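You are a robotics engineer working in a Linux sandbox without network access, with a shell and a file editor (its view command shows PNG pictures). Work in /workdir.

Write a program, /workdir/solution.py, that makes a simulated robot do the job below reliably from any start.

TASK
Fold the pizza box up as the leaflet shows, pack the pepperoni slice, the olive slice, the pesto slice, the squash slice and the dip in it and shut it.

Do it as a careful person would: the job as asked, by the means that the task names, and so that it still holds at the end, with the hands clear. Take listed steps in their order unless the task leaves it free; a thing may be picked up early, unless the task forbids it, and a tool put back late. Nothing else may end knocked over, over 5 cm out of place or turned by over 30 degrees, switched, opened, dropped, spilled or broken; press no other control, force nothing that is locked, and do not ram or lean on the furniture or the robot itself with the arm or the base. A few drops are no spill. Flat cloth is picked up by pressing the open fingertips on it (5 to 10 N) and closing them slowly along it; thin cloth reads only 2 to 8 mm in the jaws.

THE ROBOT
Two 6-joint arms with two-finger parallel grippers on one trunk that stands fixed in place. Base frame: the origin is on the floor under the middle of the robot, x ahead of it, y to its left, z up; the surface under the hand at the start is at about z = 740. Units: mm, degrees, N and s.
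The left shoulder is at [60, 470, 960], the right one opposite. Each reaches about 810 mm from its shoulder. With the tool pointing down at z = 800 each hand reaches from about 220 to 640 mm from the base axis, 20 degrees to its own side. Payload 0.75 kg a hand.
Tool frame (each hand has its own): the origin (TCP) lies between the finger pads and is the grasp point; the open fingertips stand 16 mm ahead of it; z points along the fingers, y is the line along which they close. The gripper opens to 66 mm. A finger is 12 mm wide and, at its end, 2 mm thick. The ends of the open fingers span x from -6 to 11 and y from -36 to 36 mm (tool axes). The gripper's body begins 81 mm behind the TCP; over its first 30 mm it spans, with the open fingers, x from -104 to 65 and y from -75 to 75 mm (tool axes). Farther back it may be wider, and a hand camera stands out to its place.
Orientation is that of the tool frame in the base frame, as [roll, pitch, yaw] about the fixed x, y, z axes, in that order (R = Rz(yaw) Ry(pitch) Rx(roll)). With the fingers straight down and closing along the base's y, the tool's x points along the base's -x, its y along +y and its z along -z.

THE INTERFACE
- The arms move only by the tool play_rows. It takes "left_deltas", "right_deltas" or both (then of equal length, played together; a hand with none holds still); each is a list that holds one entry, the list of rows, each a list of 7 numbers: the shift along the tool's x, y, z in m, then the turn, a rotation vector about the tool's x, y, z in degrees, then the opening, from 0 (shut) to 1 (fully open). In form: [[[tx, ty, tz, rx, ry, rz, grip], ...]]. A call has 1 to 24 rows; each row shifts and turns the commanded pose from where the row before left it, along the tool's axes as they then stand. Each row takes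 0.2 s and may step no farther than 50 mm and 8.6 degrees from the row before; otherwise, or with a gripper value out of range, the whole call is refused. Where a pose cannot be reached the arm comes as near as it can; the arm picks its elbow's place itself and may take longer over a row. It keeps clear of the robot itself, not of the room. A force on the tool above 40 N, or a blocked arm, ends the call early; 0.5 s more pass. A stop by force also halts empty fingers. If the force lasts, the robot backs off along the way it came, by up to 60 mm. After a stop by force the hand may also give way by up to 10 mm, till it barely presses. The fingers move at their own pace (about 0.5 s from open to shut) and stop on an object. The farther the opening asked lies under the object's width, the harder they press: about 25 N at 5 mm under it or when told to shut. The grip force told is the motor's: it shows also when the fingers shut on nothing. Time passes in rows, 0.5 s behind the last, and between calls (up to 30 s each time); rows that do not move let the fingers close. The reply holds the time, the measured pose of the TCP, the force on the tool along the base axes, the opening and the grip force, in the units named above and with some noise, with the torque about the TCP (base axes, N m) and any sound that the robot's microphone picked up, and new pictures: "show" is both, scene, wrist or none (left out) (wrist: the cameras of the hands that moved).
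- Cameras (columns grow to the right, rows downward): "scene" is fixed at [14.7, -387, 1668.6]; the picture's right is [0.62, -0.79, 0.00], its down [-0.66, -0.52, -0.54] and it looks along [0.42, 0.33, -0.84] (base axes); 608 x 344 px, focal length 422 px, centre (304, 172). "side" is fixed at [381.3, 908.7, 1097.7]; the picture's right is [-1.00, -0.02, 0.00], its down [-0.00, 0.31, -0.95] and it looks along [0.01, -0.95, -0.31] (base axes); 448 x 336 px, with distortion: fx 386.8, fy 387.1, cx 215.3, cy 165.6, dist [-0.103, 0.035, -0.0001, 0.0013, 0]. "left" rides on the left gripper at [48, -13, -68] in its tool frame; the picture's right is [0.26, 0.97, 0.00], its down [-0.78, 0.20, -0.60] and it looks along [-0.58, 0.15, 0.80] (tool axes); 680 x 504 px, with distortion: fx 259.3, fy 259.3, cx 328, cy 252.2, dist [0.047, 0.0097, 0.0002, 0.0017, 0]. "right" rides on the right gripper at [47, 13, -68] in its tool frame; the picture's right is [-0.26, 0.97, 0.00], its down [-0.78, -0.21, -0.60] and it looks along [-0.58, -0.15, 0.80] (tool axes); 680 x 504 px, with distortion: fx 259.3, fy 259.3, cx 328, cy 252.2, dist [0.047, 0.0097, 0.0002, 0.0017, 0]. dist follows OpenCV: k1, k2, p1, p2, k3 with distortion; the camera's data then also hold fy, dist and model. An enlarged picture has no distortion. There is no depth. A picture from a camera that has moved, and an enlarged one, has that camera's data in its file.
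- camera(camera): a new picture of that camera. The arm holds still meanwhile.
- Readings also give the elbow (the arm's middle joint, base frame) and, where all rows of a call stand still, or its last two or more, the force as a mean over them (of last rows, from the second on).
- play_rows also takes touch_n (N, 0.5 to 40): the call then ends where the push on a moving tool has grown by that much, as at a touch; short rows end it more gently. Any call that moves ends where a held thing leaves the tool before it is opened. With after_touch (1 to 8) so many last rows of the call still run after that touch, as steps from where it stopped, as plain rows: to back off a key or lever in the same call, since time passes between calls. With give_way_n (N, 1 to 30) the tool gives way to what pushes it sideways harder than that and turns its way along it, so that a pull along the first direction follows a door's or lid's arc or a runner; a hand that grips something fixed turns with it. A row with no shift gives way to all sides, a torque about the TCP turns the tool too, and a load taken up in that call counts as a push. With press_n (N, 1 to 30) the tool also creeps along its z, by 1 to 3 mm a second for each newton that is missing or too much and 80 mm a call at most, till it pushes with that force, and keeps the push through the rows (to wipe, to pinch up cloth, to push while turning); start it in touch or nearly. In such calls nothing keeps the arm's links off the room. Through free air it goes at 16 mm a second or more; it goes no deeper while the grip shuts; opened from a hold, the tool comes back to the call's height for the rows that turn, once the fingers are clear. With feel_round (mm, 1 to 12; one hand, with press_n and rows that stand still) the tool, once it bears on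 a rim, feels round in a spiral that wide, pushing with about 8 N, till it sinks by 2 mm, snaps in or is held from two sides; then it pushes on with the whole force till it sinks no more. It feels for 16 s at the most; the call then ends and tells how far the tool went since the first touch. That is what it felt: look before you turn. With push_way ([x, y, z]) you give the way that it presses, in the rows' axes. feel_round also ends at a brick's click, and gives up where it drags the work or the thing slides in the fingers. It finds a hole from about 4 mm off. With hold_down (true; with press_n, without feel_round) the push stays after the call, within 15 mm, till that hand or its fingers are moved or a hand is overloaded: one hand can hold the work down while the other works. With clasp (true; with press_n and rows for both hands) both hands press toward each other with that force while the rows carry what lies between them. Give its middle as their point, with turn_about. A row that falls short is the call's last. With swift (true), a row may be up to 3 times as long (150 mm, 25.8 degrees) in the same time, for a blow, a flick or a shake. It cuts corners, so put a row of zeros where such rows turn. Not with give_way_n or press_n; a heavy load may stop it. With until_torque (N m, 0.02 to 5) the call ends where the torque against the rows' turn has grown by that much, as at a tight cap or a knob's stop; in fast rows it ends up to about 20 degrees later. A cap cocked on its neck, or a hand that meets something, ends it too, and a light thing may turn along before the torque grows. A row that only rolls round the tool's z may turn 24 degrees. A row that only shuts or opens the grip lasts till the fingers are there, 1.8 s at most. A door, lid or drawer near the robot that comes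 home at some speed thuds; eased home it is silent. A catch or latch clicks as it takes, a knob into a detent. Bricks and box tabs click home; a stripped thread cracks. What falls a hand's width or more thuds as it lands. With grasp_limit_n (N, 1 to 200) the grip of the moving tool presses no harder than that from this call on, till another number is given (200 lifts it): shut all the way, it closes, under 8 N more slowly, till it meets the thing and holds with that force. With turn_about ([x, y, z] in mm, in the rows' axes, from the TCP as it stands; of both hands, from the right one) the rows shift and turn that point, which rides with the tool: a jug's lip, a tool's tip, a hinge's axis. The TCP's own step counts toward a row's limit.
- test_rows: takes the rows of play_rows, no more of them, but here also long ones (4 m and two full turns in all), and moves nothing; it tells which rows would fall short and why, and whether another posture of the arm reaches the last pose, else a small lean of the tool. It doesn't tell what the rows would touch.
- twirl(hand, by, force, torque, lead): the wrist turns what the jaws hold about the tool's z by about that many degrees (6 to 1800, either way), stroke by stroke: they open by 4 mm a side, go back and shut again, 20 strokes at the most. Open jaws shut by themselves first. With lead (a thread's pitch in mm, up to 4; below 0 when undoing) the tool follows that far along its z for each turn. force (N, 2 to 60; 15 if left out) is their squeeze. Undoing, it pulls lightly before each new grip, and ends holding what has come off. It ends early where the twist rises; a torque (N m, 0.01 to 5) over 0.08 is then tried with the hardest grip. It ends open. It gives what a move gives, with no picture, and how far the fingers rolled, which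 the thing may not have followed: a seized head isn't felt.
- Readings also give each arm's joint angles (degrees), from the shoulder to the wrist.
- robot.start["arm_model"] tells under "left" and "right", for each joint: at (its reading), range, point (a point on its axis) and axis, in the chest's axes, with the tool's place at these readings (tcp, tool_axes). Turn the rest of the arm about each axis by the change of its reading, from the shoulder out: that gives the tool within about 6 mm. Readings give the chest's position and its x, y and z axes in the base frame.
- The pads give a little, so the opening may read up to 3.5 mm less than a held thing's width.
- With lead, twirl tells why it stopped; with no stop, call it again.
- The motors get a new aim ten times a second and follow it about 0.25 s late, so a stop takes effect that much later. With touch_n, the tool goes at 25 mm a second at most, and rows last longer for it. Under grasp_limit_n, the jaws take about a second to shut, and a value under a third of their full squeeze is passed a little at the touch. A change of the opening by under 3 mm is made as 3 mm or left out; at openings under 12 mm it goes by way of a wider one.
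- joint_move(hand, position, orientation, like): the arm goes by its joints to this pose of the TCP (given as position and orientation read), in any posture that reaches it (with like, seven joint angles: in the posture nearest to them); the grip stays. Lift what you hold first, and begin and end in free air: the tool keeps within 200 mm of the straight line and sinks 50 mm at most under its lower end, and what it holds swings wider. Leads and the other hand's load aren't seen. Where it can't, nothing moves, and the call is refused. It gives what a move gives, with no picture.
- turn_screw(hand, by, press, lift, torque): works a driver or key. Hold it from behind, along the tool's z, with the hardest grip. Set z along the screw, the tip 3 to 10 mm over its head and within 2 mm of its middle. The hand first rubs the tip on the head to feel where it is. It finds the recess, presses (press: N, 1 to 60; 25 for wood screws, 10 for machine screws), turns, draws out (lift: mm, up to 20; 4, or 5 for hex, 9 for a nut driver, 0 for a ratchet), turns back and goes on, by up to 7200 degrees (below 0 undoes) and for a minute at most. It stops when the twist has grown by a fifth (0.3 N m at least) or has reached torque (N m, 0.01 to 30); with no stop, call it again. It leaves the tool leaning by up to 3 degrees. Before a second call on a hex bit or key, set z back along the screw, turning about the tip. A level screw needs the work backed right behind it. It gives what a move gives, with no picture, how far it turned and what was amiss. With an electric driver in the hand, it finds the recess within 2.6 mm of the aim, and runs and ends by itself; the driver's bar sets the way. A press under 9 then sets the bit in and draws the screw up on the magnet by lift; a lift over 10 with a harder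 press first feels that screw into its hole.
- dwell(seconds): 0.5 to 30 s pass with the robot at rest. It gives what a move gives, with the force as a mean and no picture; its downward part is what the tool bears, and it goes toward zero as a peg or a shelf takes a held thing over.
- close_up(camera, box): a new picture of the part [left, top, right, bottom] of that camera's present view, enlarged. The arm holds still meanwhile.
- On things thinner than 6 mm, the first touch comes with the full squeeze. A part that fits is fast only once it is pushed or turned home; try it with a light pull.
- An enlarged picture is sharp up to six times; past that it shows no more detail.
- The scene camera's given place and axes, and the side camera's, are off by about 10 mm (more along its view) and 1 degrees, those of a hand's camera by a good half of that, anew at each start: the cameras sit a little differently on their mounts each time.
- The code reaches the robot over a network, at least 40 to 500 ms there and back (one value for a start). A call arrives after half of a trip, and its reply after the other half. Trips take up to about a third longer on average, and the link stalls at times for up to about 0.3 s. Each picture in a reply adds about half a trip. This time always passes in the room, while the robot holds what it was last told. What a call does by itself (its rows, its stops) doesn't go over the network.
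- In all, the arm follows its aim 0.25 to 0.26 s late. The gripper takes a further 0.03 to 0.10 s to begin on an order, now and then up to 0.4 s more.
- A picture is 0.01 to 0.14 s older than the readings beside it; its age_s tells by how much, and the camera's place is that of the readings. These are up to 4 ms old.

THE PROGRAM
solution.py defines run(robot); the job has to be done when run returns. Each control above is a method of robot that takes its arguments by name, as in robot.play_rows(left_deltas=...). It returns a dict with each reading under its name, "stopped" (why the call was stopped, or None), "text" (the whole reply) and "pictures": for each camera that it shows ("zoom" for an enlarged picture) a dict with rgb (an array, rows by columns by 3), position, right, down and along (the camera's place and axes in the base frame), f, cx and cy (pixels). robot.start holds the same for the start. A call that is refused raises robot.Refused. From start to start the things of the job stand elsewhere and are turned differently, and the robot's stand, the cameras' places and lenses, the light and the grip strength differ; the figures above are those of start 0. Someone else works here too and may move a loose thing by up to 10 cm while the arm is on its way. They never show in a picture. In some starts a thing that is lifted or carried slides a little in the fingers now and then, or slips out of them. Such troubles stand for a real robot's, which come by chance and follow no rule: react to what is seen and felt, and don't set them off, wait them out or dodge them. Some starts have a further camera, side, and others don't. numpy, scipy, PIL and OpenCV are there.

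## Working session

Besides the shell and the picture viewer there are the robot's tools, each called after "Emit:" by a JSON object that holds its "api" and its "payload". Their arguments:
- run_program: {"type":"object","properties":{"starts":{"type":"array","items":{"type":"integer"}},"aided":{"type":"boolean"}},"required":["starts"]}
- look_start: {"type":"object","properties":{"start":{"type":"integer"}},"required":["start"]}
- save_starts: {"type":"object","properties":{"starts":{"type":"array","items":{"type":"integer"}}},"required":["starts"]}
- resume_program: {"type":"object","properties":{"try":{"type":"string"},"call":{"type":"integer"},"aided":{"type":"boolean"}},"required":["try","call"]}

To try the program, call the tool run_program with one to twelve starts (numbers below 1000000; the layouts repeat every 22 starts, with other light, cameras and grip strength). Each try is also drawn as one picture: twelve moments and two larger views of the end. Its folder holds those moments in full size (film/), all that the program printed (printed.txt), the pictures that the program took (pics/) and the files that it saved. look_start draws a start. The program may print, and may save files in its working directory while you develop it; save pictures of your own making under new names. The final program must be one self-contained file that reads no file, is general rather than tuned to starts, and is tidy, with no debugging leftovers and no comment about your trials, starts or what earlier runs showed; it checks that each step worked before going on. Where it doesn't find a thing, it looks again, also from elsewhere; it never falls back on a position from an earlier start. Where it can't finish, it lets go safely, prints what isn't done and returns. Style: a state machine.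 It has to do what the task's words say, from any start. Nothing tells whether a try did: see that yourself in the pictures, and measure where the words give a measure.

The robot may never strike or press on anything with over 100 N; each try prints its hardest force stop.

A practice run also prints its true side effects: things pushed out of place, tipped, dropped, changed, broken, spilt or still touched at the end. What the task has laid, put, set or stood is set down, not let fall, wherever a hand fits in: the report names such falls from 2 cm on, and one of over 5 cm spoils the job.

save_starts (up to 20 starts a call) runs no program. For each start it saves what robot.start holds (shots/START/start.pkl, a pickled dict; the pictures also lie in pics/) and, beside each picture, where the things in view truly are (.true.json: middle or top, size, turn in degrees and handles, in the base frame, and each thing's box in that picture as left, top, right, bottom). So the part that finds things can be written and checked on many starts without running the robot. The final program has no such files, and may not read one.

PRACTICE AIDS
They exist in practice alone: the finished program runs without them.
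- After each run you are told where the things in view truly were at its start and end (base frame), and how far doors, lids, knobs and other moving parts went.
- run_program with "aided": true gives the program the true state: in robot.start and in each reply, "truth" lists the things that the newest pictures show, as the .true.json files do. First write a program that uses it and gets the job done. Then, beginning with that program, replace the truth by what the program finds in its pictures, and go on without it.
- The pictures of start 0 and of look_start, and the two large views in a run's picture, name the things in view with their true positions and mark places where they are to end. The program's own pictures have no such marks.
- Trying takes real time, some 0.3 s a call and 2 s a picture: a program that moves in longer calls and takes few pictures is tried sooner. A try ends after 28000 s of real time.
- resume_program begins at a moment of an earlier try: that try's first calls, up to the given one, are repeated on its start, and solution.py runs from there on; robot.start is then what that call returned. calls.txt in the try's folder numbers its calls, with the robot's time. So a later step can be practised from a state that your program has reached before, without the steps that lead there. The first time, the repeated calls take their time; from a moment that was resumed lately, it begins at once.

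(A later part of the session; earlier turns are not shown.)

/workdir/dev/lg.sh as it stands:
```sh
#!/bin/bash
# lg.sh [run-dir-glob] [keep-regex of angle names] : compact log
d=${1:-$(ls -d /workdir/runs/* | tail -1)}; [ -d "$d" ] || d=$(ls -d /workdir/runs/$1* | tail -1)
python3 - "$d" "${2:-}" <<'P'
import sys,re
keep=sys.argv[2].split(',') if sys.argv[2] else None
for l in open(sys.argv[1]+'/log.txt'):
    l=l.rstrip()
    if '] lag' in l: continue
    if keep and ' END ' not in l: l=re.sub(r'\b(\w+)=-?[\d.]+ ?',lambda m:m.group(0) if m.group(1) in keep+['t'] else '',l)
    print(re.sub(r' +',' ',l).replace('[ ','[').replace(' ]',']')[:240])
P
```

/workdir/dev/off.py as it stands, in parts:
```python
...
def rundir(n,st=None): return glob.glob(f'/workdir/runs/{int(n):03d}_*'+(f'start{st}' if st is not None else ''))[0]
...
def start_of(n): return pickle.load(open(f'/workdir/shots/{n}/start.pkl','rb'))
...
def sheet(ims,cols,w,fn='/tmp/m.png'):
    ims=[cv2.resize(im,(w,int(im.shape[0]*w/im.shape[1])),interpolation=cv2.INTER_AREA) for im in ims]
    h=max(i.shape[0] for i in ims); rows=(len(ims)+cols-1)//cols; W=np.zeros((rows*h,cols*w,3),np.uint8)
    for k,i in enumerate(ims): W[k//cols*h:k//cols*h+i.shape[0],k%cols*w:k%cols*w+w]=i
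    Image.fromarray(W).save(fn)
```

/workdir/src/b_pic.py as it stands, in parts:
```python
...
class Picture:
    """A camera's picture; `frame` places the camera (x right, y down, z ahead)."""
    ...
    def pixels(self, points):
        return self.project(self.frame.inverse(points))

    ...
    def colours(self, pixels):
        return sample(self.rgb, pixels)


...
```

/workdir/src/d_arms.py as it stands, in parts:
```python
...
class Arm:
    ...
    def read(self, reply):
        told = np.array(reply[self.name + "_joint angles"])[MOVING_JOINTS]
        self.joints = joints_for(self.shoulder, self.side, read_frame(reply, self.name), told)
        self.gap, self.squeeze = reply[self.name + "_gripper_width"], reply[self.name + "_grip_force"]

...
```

```bash
cd /workdir; dev/lg.sh "" fw,wt,iw,nw,lf,lid,bw | tail -n +7 | sed 's/iw=[0-9.]* wt=9[0-9.]* fw=[0-9.]*//g'
```

```text
[306] home o [3.7 2.4 25.3] i [-6.8 2.5 25.4] miss [1.3 2.5 -0.6] gap 10.5 17.2 F [-9. -12. 4.] | iw=98.9 wt=73.5 fw=89.9 
[311] see l 77 103 [399.3 68.8] -1.5 iw=108 wt=72 fw=91 | T ([403.0, 67.0], -1.0, 0) iw=109 wt=71.1 fw=90 
[315] press [327.2 -20.7 794.3] miss [-1.4 -0. -1.5] gap 0.3 0.1 F [-1. 2. 28.] | iw=103.7 wt=76.7 fw=90.5 
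[316] TEXT ['heard: click, click']
[316] eased o [1.5 2.1 25.] i [-6.5 2.1 24.1] miss [0.4 2.1 -1.4] gap 8.0 18.7 F [-11. -17. 2.] | iw=94.5 wt=86 fw=90.5 
[317] eased o [1.8 -0.9 24.5] i [-8.7 -0.8 23.2] miss [-0.6 -0.9 -2.2] gap 10.5 0.5 F [-14. -19. 2.] | iw=89.5 wt=89.7 fw=90.5 
[318] eased o [2.1 -2.1 23.7] i [-8.3 -2.2 23.7] miss [-0.2 -2.1 -2.3] gap 10.4 0.1 F [15. 20. -6.] |  
[323] see l 80 91 [399.5 67.5] -1.3 iw=47 wt=48 fw=91 | T ([403.0, 68.0], -1.0, 0)  
[323] END inner wall True nbe=84.5 iw=87.9 fbe=84.1 wt=91.3 ns=89.4 fs=89.4 fw=89.4 ffe=89.6 nfe=89.6 ([403.0, 68.0], -1.0, 0)
[323] STATE near wing t=700
[326] see l 144 155 [400.4 71.2] -1.0  | T ([403.0, 68.0], -1.0, 0)  
[328] hold [400.4 112.1 743.4] miss [-0.7 0.9 -0.4] gap 63.4 0.1 F [3. -3. 15.] |  
[332] see l 146 154 [414. -62.8] 1.5  | T ([417.0, -66.0], 1.0, 0)  
[335] see l 260 407 [413.5 -63.7] 1.5  nw=-0 | T ([417.0, -66.0], 1.0, 0) wt=91.3 
[339] scan o [44.1 0.1 1.4] i [-5.2 -0.1 1.2] miss [2.2 0. -0.1] gap 49.3 7.6 F [-8. 6. 22.] | wt=91.3 nw=2.7
[340] pinch7 o [28.4 -0.2 21.3] i [-4.6 -0.2 1.6] miss [-3.3 -0.2 -2.7] gap 38.4 0.1 F [-7. 6. 17.] | wt=91.3
[343] see l 260 417 [414.5 -65.] 1.3  nw=0 | T ([418.0, -67.0], 1.0, 0) wt=91.3 
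[346] scan o [43.9 -1.2 0.8] i [-6.4 -0.7 0.5] miss [1.5 -0.9 -0.7] gap 50.3 8.8 F [-10. 8. 25.] | wt=91.3 nw=2.8
[347] pinch10 o [25.2 -0.5 19.3] i [-6.3 -0.7 1.1] miss [-5.3 -0.6 -4.] gap 36.4 0.1 F [-7. 6. 21.] | wt=91.3 nw=1.4
[350] see l 261 418 [416.3 -67.4] 1.2  nw=2 | T ([420.0, -69.0], 1.0, 0) wt=91.3 nw=1.4
[353] scan o [44. 0.6 1.2] i [-5.1 1.2 0.9] miss [2.3 0.9 -0.3] gap 49.1 8.8 F [-11. 8. 26.] | wt=91.3 nw=4.3
[354] pinch5 o [34.6 0.8 26.1] i [-5.3 1.3 1.4] miss [-0.7 1.1 -0.4] gap 46.9 3.1 F [-10. 8. 22.] | wt=91.3 nw=40.9
[357] see l 259 416 [418.2 -68.9] 0.9  nw=17 | T ([422.0, -71.0], 1.0, 0) wt=91.3 nw=16.5
[360] hold [410.3 97. 743.1] miss [-0.1 -2. -1.8] gap 66.0 0.1 F [15. 20. 18.] | nw=16.5
[362] see l 217 411 [418.6 -69.7] 1.2  nw=17 | T ([422.0, -71.0], 1.0, 0) nw=16.5
[366] over 161 o [-26.3 2.1 10.4] i [-89.8 1.5 27.5] miss [-0.4 1.8 -0.8] gap 65.8 0.1 F [-4. 1. 6.] | nw=161.2
[369] see l 282 468 [417. -71.7] 0.8  nw=84 | T ([421.0, -72.0], 1.0, 0) nw=96.1
[371] END near wing True nbe=84.5 iw=87.9 fbe=84.1 wt=91.3 ns=89.4 fs=89.4 fw=89.4 ffe=89.6 nfe=89.6 nw=96.1 ([421.0, -73.0], 1.0, 0)
[371] STATE far wing t=816
[375] see l 137 153 [418.4 -69.7] 0.8  nw=95 | T ([421.0, -73.0], 1.0, 0)  
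[377] hold [416.5 -28.7 743.7] miss [-1.3 1. -0.4] gap 66.0 0.4 F [-5. 4. 13.] |  
[381] see l 140 153 [387.9 -65.1] -0.5  nw=96 | T ([391.0, -68.0], -1.0, 0)  
[383] hold [387.9 -23.7 743.5] miss [-0.4 1.3 -0.6] gap 65.8 0.1 F [6. -7. 12.] |  
[387] see l 142 151 [401.1 -65.2] 0.3  nw=96 | T ([404.0, -68.0], 0.0, 0)  
[390] see l 96 268 [402.8 -62.7] 0.1 iw=90 wt=89 fw=85 nw=96 fw=-4 | T ([404.0, -68.0], 0.0, 0) wt=91.3 nw=96
[392] scan o [38.1 3.9 -3.1] i [-13.2 3.8 -2.3] miss [-4.8 3.8 -4.] gap 51.3 8.5 F [13. -6. 9.] | wt=91.3 fw=1.2 nw=96
[393] pinch7 o [23.7 2.4 18.4] i [-11.5 2.5 -1.6] miss [-8.1 2.5 -5.8] gap 40.5 0.0 F [2. -4. 8.] | wt=91.3 nw=96
[396] see l 108 287 [403. -63.7] 0.8 iw=90 wt=89 fw=84 nw=96 fw=-5 | T ([405.0, -69.0], 1.0, 0) wt=91.3 nw=96
[399] scan o [39.3 4.8 -3.] i [-11.7 5. -2.3] miss [-3.4 4.9 -4.] gap 51.0 7.7 F [15. -6. 7.] | wt=91.3 fw=1.8 nw=96
[400] pinch10 o [22.5 3.1 17.5] i [-10.4 3.5 -1.7] miss [-8.4 3.3 -6.2] gap 38.1 0.1 F [0. -1. 11.] | wt=91.3 nw=96
[403] see l 127 346 [401.3 -64.9] 1.8 iw=90 wt=89 fw=83 nw=96 fw=-11 | T ([405.0, -70.0], 1.0, 0) wt=91.3 nw=96
[406] scan o [39.2 3.3 -4.6] i [-15.4 3.3 -3.5] miss [-5.3 3.3 -5.4] gap 54.6 8.1 F [14. -7. 6.] | wt=91.3 fw=3 nw=95.9
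[407] pinch5 o [25.2 2.4 17.4] i [-12.6 2.4 -2.6] miss [-6.3 2.4 -6.8] gap 42.7 0.2 F [6. -5. 1.] | wt=91.3 nw=95.9
[410] see l 91 296 [399.3 -65.9] 2.3 iw=90 wt=89 fw=82 nw=96 fw=-9 | T ([405.0, -71.0], 2.0, 0) wt=91.3 nw=95.9
[410] [('run', 1197), ('fold_flap', 1015), ('look', 1010), ('see', 934)] Trouble('the box is not where it was')
```

```bash
cd /workdir/dev; python3 - <<'E'
exec(open('off.py').read())
d=rundir(40)
sheet([np.array(Image.open(f'{d}/v{k}.jpg')) for k in (362,369,387,390)],2,680)
E
```

```text
(no output)
```

View /tmp/m.png

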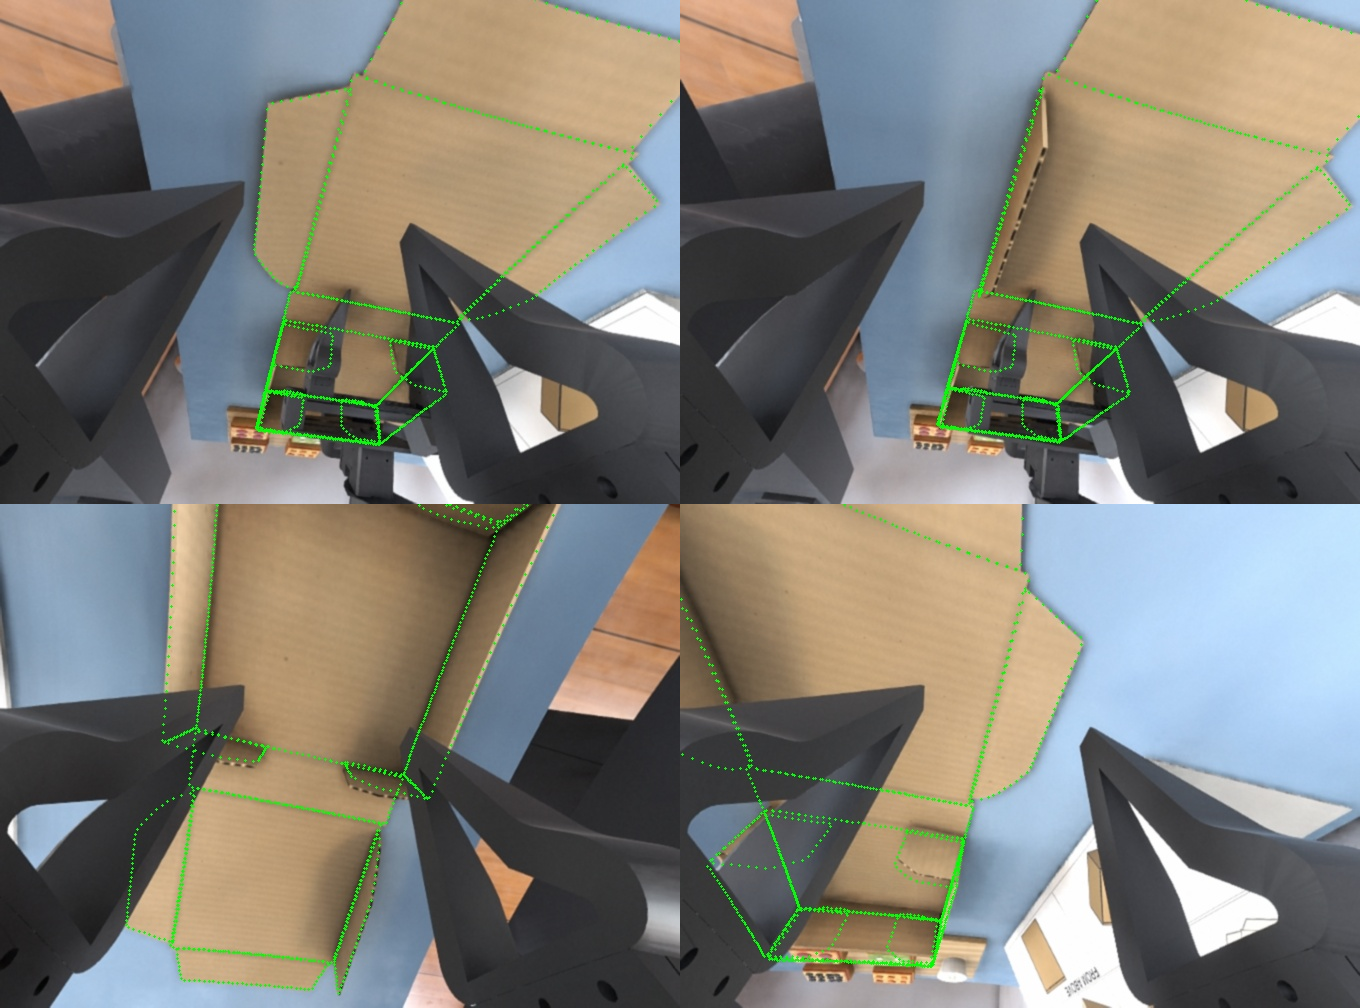

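```bash
cd /workdir/dev; python3 - <<'E'
exec(open('off.py').read())
ims=[]
for n in (0,3,5,8,11,14,17,20,21):
    s=start_of(n); p=Picture(s['pictures']['right'])
    xs,ys=np.arange(230,660,1.0),np.arange(-470,-150,1.0)
    g=np.stack(np.broadcast_arrays(xs[None],ys[::-1][:,None],768.),-1)
    ims.append(p.colours(p.pixels(g)).clip(0,255).astype(np.uint8))
    print(n,s['right_position'],s['left_position'])
sheet(ims,3,430)
E
```

```text
0 [410.7, -396.2, 986.0] [287.8, 1.2, 1060.8]
3 [350.5, -421.4, 970.5] [352.0, 20.6, 997.9]
5 [305.7, -321.3, 997.7] [351.6, -2.1, 996.2]
8 [341.1, -408.6, 1041.2] [284.6, -38.4, 942.4]
11 [304.6, -360.2, 1030.3] [285.3, -31.1, 943.0]
14 [309.7, -359.4, 976.5] [287.4, -15.4, 1034.5]
17 [344.6, -427.9, 1019.3] [287.9, 3.1, 1034.9]
20 [348.3, -336.6, 1066.8] [283.9, -41.7, 942.8]
21 [368.0, -443.6, 1026.9] [352.0, 1.6, 978.6]
```

View /tmp/m.png

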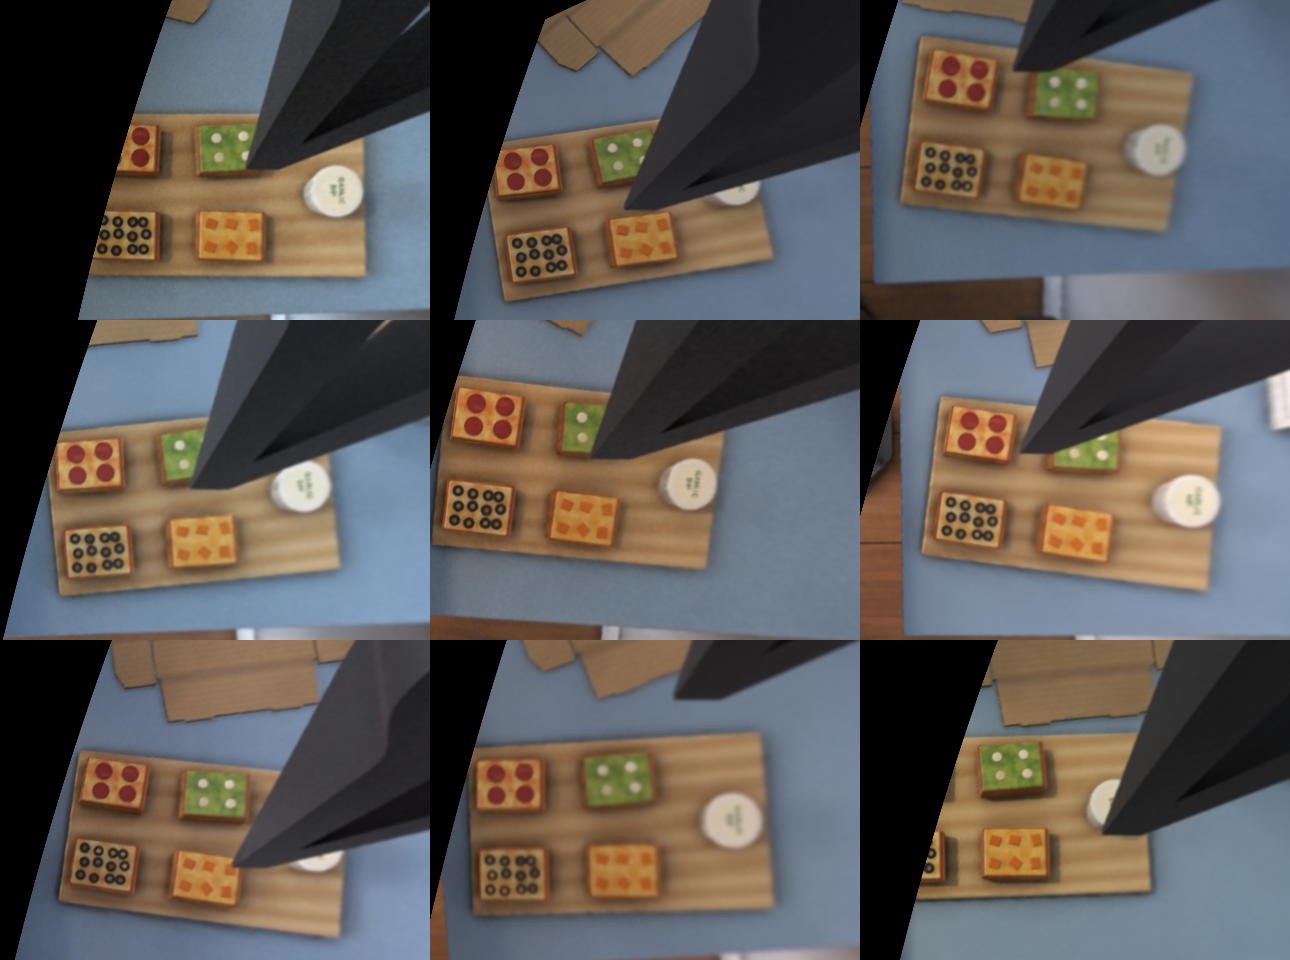

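```bash
cd /workdir; wc -l src/*.py; cat src/a_geom.py src/b_pic.py
```

```text
  125 src/a_geom.py
  112 src/b_pic.py
  184 src/c_box.py
  186 src/d_arms.py
   78 src/e_cal.py
  208 src/f_fold.py
  252 src/h_job.py
 1145 total
"""Fold a pizza box from its flat blank, pack four slices and a dip, and shut it.

Lengths are in mm, angles in degrees, forces in N.  The box frame has its origin
in the middle of the box's floor, u across the box, v toward the lid and z up.
"""
from collections import namedtuple
from itertools import product

import cv2
import numpy as np
from scipy.optimize import least_squares
from scipy.spatial.transform import Rotation

TABLE_Z = 740.0
UP = np.array([0.0, 0.0, 1.0])


class Trouble(Exception):
    """A step cannot be completed."""


# ---------------------------------------------------------------- geometry

def sin(a):
    return np.sin(np.radians(a))


def cos(a):
    return np.cos(np.radians(a))


def norm(v):
    return float(np.linalg.norm(v))


def wrap(a, period=360.0):
    return (a + period / 2) % period - period / 2


def turn(vector):
    return cv2.Rodrigues(np.radians(np.asarray(vector, float)))[0]


def turn_of(matrix):
    return Rotation.from_matrix(matrix).as_rotvec(degrees=True)


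def rot_x(a):
    return turn([a, 0, 0])


def rot_y(a):
    return turn([0, a, 0])


def rot_z(a):
    return turn([0, 0, a])


class Frame:
    """A rigid placement; calling it maps points from it to its parent."""

    def __init__(self, axes=np.eye(3), origin=(0, 0, 0)):
        self.axes, self.origin = np.array(axes, float), np.array(origin, float)

    def __call__(self, points):
        return np.asarray(points, float) @ self.axes.T + self.origin

    def __matmul__(self, other):
        return Frame(self.axes @ other.axes, self(other.origin))

    @property
    def inverse(self):
        return Frame(self.axes.T, -self.axes.T @ self.origin)

    @property
    def yaw(self):
        return np.degrees(np.arctan2(self.axes[1, 0], self.axes[0, 0]))


# -------------------------------------------------------------- kinematics

UPPER_ARM = np.array([60.0, 0.0, 300.0])
FOREARM = 300.0
WRIST_TO_TCP = 199.7
TCP_TO_TIP = np.array([2.4, 0.0, 16.0])
OPEN = 66.0
FLANGE_TO_TOOL = rot_y(90)


def chain(shoulder, side, q):
    """The TCP frame, and a point and the direction of each joint's axis."""
    waist = rot_z(side * q[0])
    elbow = shoulder + waist @ rot_y(q[1]) @ UPPER_ARM
    forearm = waist @ rot_y(q[1] + q[2] - 90)
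    wrist = elbow + forearm[:, 0] * FOREARM
    rolled = forearm @ rot_x(side * q[3])
    axes = rolled @ rot_y(q[4]) @ rot_x(side * q[5]) @ FLANGE_TO_TOOL
    points = np.array([shoulder, shoulder, elbow, wrist, wrist, wrist])
    ways = np.array([side * UP, waist[:, 1], waist[:, 1], side * forearm[:, 0], rolled[:, 1], side * axes[:, 2]])
    return Frame(axes, wrist + axes[:, 2] * WRIST_TO_TCP), points, ways


def joints_for(shoulder, side, tcp, like):
    """The joint angles nearest to `like` that give this TCP frame."""
    wrist = tcp([0, 0, -WRIST_TO_TCP]) - shoulder
    upper, kink = norm(UPPER_ARM), np.degrees(np.arctan2(UPPER_ARM[0], UPPER_ARM[2]))
    waist = np.degrees(np.arctan2(wrist[1], wrist[0]))
    bend = np.degrees(np.arccos(np.clip((wrist @ wrist - upper**2 - FOREARM**2) / (2 * upper * FOREARM), -1, 1)))
    lean = np.degrees(np.arctan2(norm(wrist[:2]), wrist[2])
                      - np.arctan2(FOREARM * sin(bend), upper + FOREARM * cos(bend)))
    m = (rot_z(waist) @ rot_y(lean + bend - 90)).T @ tcp.axes @ FLANGE_TO_TOOL.T
    roll, pitch, spin = np.degrees([np.arctan2(m[1, 0], -m[2, 0]), np.arccos(np.clip(m[0, 0], -1, 1)),
                                    np.arctan2(m[0, 1], m[0, 2])])
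    arm = [side * waist, lean - kink, bend + kink]
    options = (np.array(arm + [side * roll, pitch, side * spin]),
               np.array(arm + [wrap(side * roll + 180), -pitch, wrap(side * spin + 180)]))
    return min(options, key=lambda q: np.abs(q - like)[3:5].sum())


def hand_axes(facing, toward=0.0, tilt=0.0):
    """Fingers down and the camera looking to azimuth `facing`, then tilted to point to azimuth `toward`."""
    return turn(np.array([sin(toward), -cos(toward), 0]) * tilt) @ rot_z(facing) @ np.diag([-1.0, 1.0, -1.0])


# ---------------------------------------------------------------- pictures

class Picture:
    """A camera's picture; `frame` places the camera (x right, y down, z ahead)."""

    def __init__(self, data, frame=None):
        self.rgb = cv2.GaussianBlur(np.asarray(data["rgb"], np.float32), (0, 0), 0.7)
        self.size = np.array(self.rgb.shape[1::-1])
        self.focal = np.array([data["f"], data.get("fy") or data["f"]])
        self.centre = np.array([data["cx"], data["cy"]]) - 0.5
        self.dist = np.zeros(5) if data.get("dist") is None else np.array(data["dist"], float)
        u, _, v = np.linalg.svd(np.array([data["right"], data["down"], data["along"]], float).T)
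        self.frame = frame or Frame(u @ v, data["position"])
        self.blocked = np.zeros(self.rgb.shape[:2], np.uint8)

    def block_fingers(self, mount, gap):
        """Mark where the camera's own hand hides the view."""
        for finger in (-1, 1):
            solid = [[x + slope_x * back, finger * (gap / 2 + y + slope_y * back), 17 - back]
                     for back in range(0, 70, 10) for x, slope_x in ((-4, -0.34), (9, 0.21))
                     for y, slope_y in ((-1, 0.09), (3, 0.41))]
            pixels = np.round(self.project(mount.inverse(solid))).astype(np.int32)
            cv2.fillConvexPoly(self.blocked, cv2.convexHull(pixels), 1)

    def project(self, points):
        """Pixels of points given in the camera's frame."""
        k1, k2, p1, p2, k3 = self.dist
        depth = np.maximum(points[..., 2], 1.0)
        x, y = np.clip(points[..., 0] / depth, -9, 9), np.clip(points[..., 1] / depth, -9, 9)
        r2 = np.minimum(x * x + y * y, 4.0)
        gain = 1 + r2 * (k1 + r2 * (k2 + r2 * k3))
        bent = [x * gain + 2 * p1 * x * y + p2 * (r2 + 2 * x * x), y * gain + p1 * (r2 + 2 * y * y) + 2 * p2 * x * y]
        return np.stack(bent, -1) * self.focal + self.centre

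    def pixels(self, points):
        return self.project(self.frame.inverse(points))

    def shows(self, pixels, margin=4):
        inside = np.all((pixels > margin) & (pixels < self.size - 1 - margin), -1)
        index = np.where(inside[..., None], pixels, 0).astype(int)
        return inside & (self.blocked[index[..., 1], index[..., 0]] == 0)

    def colours(self, pixels):
        return sample(self.rgb, pixels)


def sample(image, pixels):
    pixels = pixels.astype(np.float32)
    return cv2.remap(image, pixels[..., 0], pixels[..., 1], cv2.INTER_LINEAR, borderMode=cv2.BORDER_CONSTANT)


def strongest(score, offsets, spread):
    """Per row: the sub-pixel offset of the best score, favouring small offsets, and that score."""
    k = np.clip(np.argmax(score * np.exp(-0.5 * (offsets / spread)**2), 1), 1, len(offsets) - 2)
    a, b, c = (score[np.arange(len(k)), k + i] for i in (-1, 0, 1))
    return offsets[k] + (offsets[1] - offsets[0]) * np.clip(0.5 * (a - c) / (a - 2 * b + c - 1e-6), -1, 1), b


def robust_step(residual, x, spread, noise):
    """One Gauss-Newton step with a zero-mean prior; returns the new x and its information matrix."""
    r = residual(x)
    jacobian = np.stack([(residual(x + 0.01 * e) - r) / 0.01 for e in np.eye(len(x))], 1)
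    weight = 1 / (1 + (r / (2 * noise))**2) / (3 * noise**2)
    prior = np.diag(1 / np.asarray(spread, float)**2)
    information = jacobian.T @ (jacobian * weight[:, None]) + prior
    return x - np.linalg.solve(information, jacobian.T @ (weight * r) + prior @ x), information


def fingertip_edges():
    """Points on the open fingertips' outline, and its direction there, in the TCP frame."""
    back = np.arange(2.0, 27.0, 2.0)[:, None]
    edges = (([7.37, 35.0, 16.0], [0.21, 0.41, -1.0], back, 1), ([-2.5, 33.0, 16.0], [1.0, 0.0, 0.0], back[:8] / 2, 1),
             ([-2.5, 33.0, 16.0], [-0.34, 0.09, -1.0], back, -1))
    points, ways = [], []
    for finger in (-1, 1):
        for start, way, lengths, sense in edges:
            points.append((start + lengths * way) * [1, finger, 1])
            ways.append(np.ones_like(lengths) * way * [1, finger, 1] * sense * finger)
    return np.vstack(points), np.vstack(ways)


def fit_mount(pictures, mount):
    """Correct a hand camera's mount by its own open fingertips; returns the correction and its information."""
    points, ways = fingertip_edges()
    picture = pictures[0]
    not_finger = np.mean([np.abs(p.rgb[..., 0] - p.rgb[..., 2]) + p.rgb.mean(-1) / 2 for p in pictures], 0)

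    def outline(x, where=points):
        return picture.project(corrected(mount, x).inverse(where))

    def refine(x):
        for reach in (12, 8, 5, 3, 2):
            along = outline(x, points + 0.1 * ways) - outline(x)
            normal = along[:, ::-1] * [1, -1] / np.linalg.norm(along, axis=1)[:, None]
            offsets = np.arange(-reach - 2, reach + 2.1, 0.5)
            profile = sample(not_finger, outline(x)[:, None] + offsets[:, None] * normal[:, None])
            offset, strength = strongest(profile[:, 4:] - profile[:, :-4], offsets[2:-2], reach)
            edge = outline(x) + offset[:, None] * normal
            for _ in range(3):
                x, information = robust_step(lambda y: ((outline(y) - edge) * normal).sum(1)[strength > 4],
                                             x, [0.5] * 3 + [5] * 3, max(0.3, reach / 6))
        return strength[np.abs(offset) < 0.7].sum(), x, information

    starts = [np.array([0, 0, 0, dx, dy, 0.0]) for dx in (-8, 0, 8) for dy in (-7, 0, 7)]
    return max(map(refine, starts), key=lambda fit: fit[0])[1:]


def corrected(frame, x):
    """The frame turned about its own origin by x[:3] and shifted by x[3:], both in its parent's axes."""
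    return Frame(turn(x[:3]) @ frame.axes, frame.origin + x[3:6])
```

```bash
cd /workdir; cat src/c_box.py
```

```text
# ----------------------------------------------------------------- the box

CARD = 2.4
FLOOR_Z = TABLE_Z + CARD / 2
Panel = namedtuple("Panel", "parent pivot axis outline")


def both_halves(half):
    return half + other_half(half)


def other_half(outline):
    return [(-u, v) for u, v in reversed(outline)]


SIDE = [(91.3, -93.3), (141.6, -93.3), (141.6, 93.3), (91.3, 93.3)]
FRONT_EAR = [(93.8, -152.7), (130, -152.7), (140.3, -132), (140.3, -92.8), (93.8, -92.8)]
BACK_EAR = [(93.8, 92.8), (140.3, 92.8), (140.3, 130.5), (130.3, 150), (93.8, 150)]
WING = [(86.2, 152.3), (93, 153.5), (101, 158.5), (109, 166), (117, 176.5), (124, 188), (130.3, 200),
        (130.3, 307), (87.5, 323), (86.2, 323)]
INNER = [(33, -201), (35, -203.3), (66, -203.3), (68, -201), (85.5, -201), (88.7, -152)]
PANELS = {
    "floor": Panel(None, None, None, both_halves([(91.3, -95.7), (91.3, 95.7)])),
    "far side": Panel("floor", (91.3, 0), (0, -1), SIDE),
    "near side": Panel("floor", (-91.3, 0), (0, 1), other_half(SIDE)),
    "far front ear": Panel("far side", (117, -92.8), (-1, 0), FRONT_EAR),
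    "near front ear": Panel("near side", (-117, -92.8), (-1, 0), other_half(FRONT_EAR)),
    "far back ear": Panel("far side", (117, 92.8), (1, 0), BACK_EAR),
    "near back ear": Panel("near side", (-117, 92.8), (1, 0), other_half(BACK_EAR)),
    "front wall": Panel("floor", (0, -95.7), (-1, 0), both_halves([(92.3, -146.2), (92.3, -95.7)])),
    "wall top": Panel("front wall", (0, -146.2), (-1, 0), both_halves([(89, -152), (89, -146.2)])),
    "inner wall": Panel("wall top", (0, -152), (-1, 0), both_halves(INNER)),
    "back wall": Panel("floor", (0, 95.7), (1, 0), both_halves([(91.7, 95.7), (91.7, 146.5)])),
    "lid": Panel("back wall", (0, 146.5), (1, 0), both_halves([(87.5, 146.5), (87.5, 329.5)])),
    "far wing": Panel("lid", (86.2, 238), (0, -1), WING),
    "near wing": Panel("lid", (-86.2, 238), (0, 1), other_half(WING)),
    "lid flap": Panel("lid", (0, 329.5), (1, 0), both_halves([(82.3, 329.5), (71.3, 372.5)])),
}


def rim(outline, spacing=5.0):
    """Points round an outline, and the unit direction of the outline at each."""
    corners = np.array([(u, v, 0.0) for u, v in outline])
    points, ways = [], []
    for a, b in zip(corners, np.roll(corners, -1, 0)):
        count = max(1, int(norm(b - a) / spacing))
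        points.append(a + (b - a) * (np.arange(count)[:, None] + 0.5) / count)
        ways.append(np.tile((b - a) / norm(b - a), (count, 1)))
    return np.vstack(points), np.vstack(ways)


RIMS = {name: rim(panel.outline) for name, panel in PANELS.items()}
RIM_PANEL = np.concatenate([[name] * len(points) for name, (points, _) in RIMS.items()])


def panel_frames(angles):
    frames = {"floor": Frame()}
    for name, panel in PANELS.items():
        if panel.parent:
            axes, pivot = turn(np.array([*panel.axis, 0.0]) * angles.get(name, 0.0)), np.array([*panel.pivot, 0.0])
            frames[name] = frames[panel.parent] @ Frame(axes, pivot - axes @ pivot)
    return frames


def rim_points(angles, face=0.0, along=0.0):
    """All rim points in the box frame, moved toward the inner face and along the rim by these lengths."""
    frames = panel_frames(angles)
    face = np.broadcast_to(face, len(RIM_PANEL))
    return np.vstack([frames[name](points + along * ways + face[RIM_PANEL == name, None] * UP)
                      for name, (points, ways) in RIMS.items()])


def warmth(colours):
    """Positive on card, negative on the table, near zero on the robot."""
    return (colours[..., 0] - colours[..., 2]) / (colours.sum(-1) + 30)


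def card_mask(picture, view, angles):
    """Where the box covers the picture; `view` maps the box frame to the camera's."""
    mask = np.zeros(picture.size[::-1], np.uint8)
    for face in (-CARD / 2, CARD / 2):
        points = view(rim_points(angles, face))
        pixels = np.round(picture.project(points) * 8).astype(np.int32)
        for name in PANELS:
            chosen = (RIM_PANEL == name) & (points[:, 2] > 15)
            if chosen.sum() > 2:
                cv2.fillPoly(mask, [pixels[chosen]], 1, shift=3)
    return mask


def silhouette(picture, view, angles):
    """The rim points that lie on the box's outline in this view, their face and their outward normal."""
    middle = view(rim_points(angles))
    pixels = picture.project(middle)
    along = picture.project(view(rim_points(angles, along=0.5))) - pixels
    normal = along[:, ::-1] * [1, -1] / (np.linalg.norm(along, axis=1)[:, None] + 1e-9)
    thick = picture.project(view(rim_points(angles, CARD / 2))) - pixels
    half = np.abs((thick * normal).sum(1))[:, None]
    mask = card_mask(picture, view, angles).astype(np.float32)
    covered = [sum(sample(mask, (pixels + sense * (half + d) * normal)[None])[0] for d in (2.5, 5)) > 0.3
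               for sense in (1, -1)]
    normal *= np.where(covered[0], -1, 1)[:, None]
    chosen = (covered[0] != covered[1]) & picture.shows(pixels) & (middle[:, 2] > 30)
    return chosen, np.sign((thick * normal).sum(1)) * CARD / 2, normal


def card_edges(picture, pixels, normal, reach):
    """Search along each normal for card giving way to the table; returns offsets and where one was found."""
    offsets = np.arange(-reach - 4, reach + 4.1, 0.5)
    colours = picture.colours(pixels[:, None] + offsets[:, None] * normal[:, None])
    warm, red = warmth(colours), colours[..., 0] - colours[..., 2]
    plausible = (warm[:, :-16] > 0.06) & (warm[:, 16:] < -0.015) & (colours[:, 16:, 2] > 40)
    offset, strength = strongest((red[:, 6:-10] - red[:, 10:-6]) * plausible, offsets[8:-8], reach)
    return offset, strength > 6


Sighting = namedtuple("Sighting", "place seen angles information agree expected")


def fit_box(picture, place, angles, slack, drift=(0.01, 0.01), hinges=(), reaches=(14, 8, 4, 3, 3), guess=()):
    """Fit the box's outline to a picture.

    `slack` and `drift` give the doubt (degrees, mm) in the camera's pose and in the box's place on the
    table; `hinges` maps the creases to be measured to the doubt in their angles.  `seen` in the result is
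    the box's frame as this camera's hand must take it, with the hand's own small error folded in.
    """
    hinges = dict(hinges)
    spread = [slack[0]] * 3 + [slack[1]] * 3 + [drift[0], drift[1], drift[1]] + list(hinges.values())

    def state(x):
        moved = corrected(place, [0, 0, x[6], x[7], x[8], 0])
        folded = {**angles, **{name: angles.get(name, 0.0) + d for name, d in zip(hinges, x[9:])}}
        return moved, corrected(picture.frame, x).inverse @ moved, folded

    x = np.concatenate([guess, np.zeros(len(spread) - len(guess))])
    for reach in reaches:
        _, view, folded = state(x)
        chosen, face, normal = silhouette(picture, view, folded)
        if chosen.sum() < 8:
            return None
        fixed = rim_points(angles, face)

        def outline(y):
            _, view, folded = state(y)
            return picture.project(view(rim_points(folded, face) if hinges else fixed))[chosen]

        normal = normal[chosen]
        offset, found = card_edges(picture, outline(x), normal, reach)
        edge = outline(x) + offset[:, None] * normal
        for _ in range(3):
            x, information = robust_step(lambda y: ((outline(y) - edge) * normal).sum(1)[found],
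                                         x, spread, max(0.4, reach / 8))
    moved, view, folded = state(x)
    good = found & (np.abs(((outline(x) - edge) * normal).sum(1)) < 1.2)
    return Sighting(moved, picture.frame @ view, folded, information, RIM_PANEL[chosen][good], RIM_PANEL[chosen])


def best_fit(fits):
    return max(filter(None, fits), key=lambda s: len(s.agree) - 0.3 * len(s.expected), default=None)


def search_blank(picture):
    """The place on the table at which the flat blank best matches this picture."""
    cell, half = 5.0, 80
    xs, ys = np.arange(-150, 950, cell), np.arange(-560, 660, cell)
    ground = picture.frame.inverse(np.stack(np.broadcast_arrays(xs[None], ys[:, None], TABLE_Z), -1))
    pixels = picture.project(ground)
    warm = warmth(picture.colours(pixels)) * (picture.shows(pixels) & (ground[..., 2] > 50))
    evidence = (warm > 0.07) * 1.0 - (warm < -0.03) * 1.5
    best = (-np.inf, None)
    for yaw in range(-60, 61, 4):
        shape = np.zeros((2 * half + 1,) * 2, np.uint8)
        for panel in PANELS.values():
            corners = np.array(panel.outline) @ rot_z(yaw)[:2, :2].T / cell + half
            cv2.fillPoly(shape, [np.round(corners).astype(np.int32)], 1)
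        ring = cv2.dilate(shape, np.ones((13, 13), np.uint8)) - shape
        score = cv2.filter2D(evidence, -1, shape - 1.5 * ring, borderType=cv2.BORDER_CONSTANT)
        score[:, (xs < 230) | (xs > 620)] = score[np.abs(ys) > 220] = -np.inf
        row, column = np.unravel_index(np.argmax(score), score.shape)
        if score[row, column] > best[0]:
            best = score[row, column], Frame(rot_z(yaw), [xs[column], ys[row], FLOOR_Z])
    return best[1]
```

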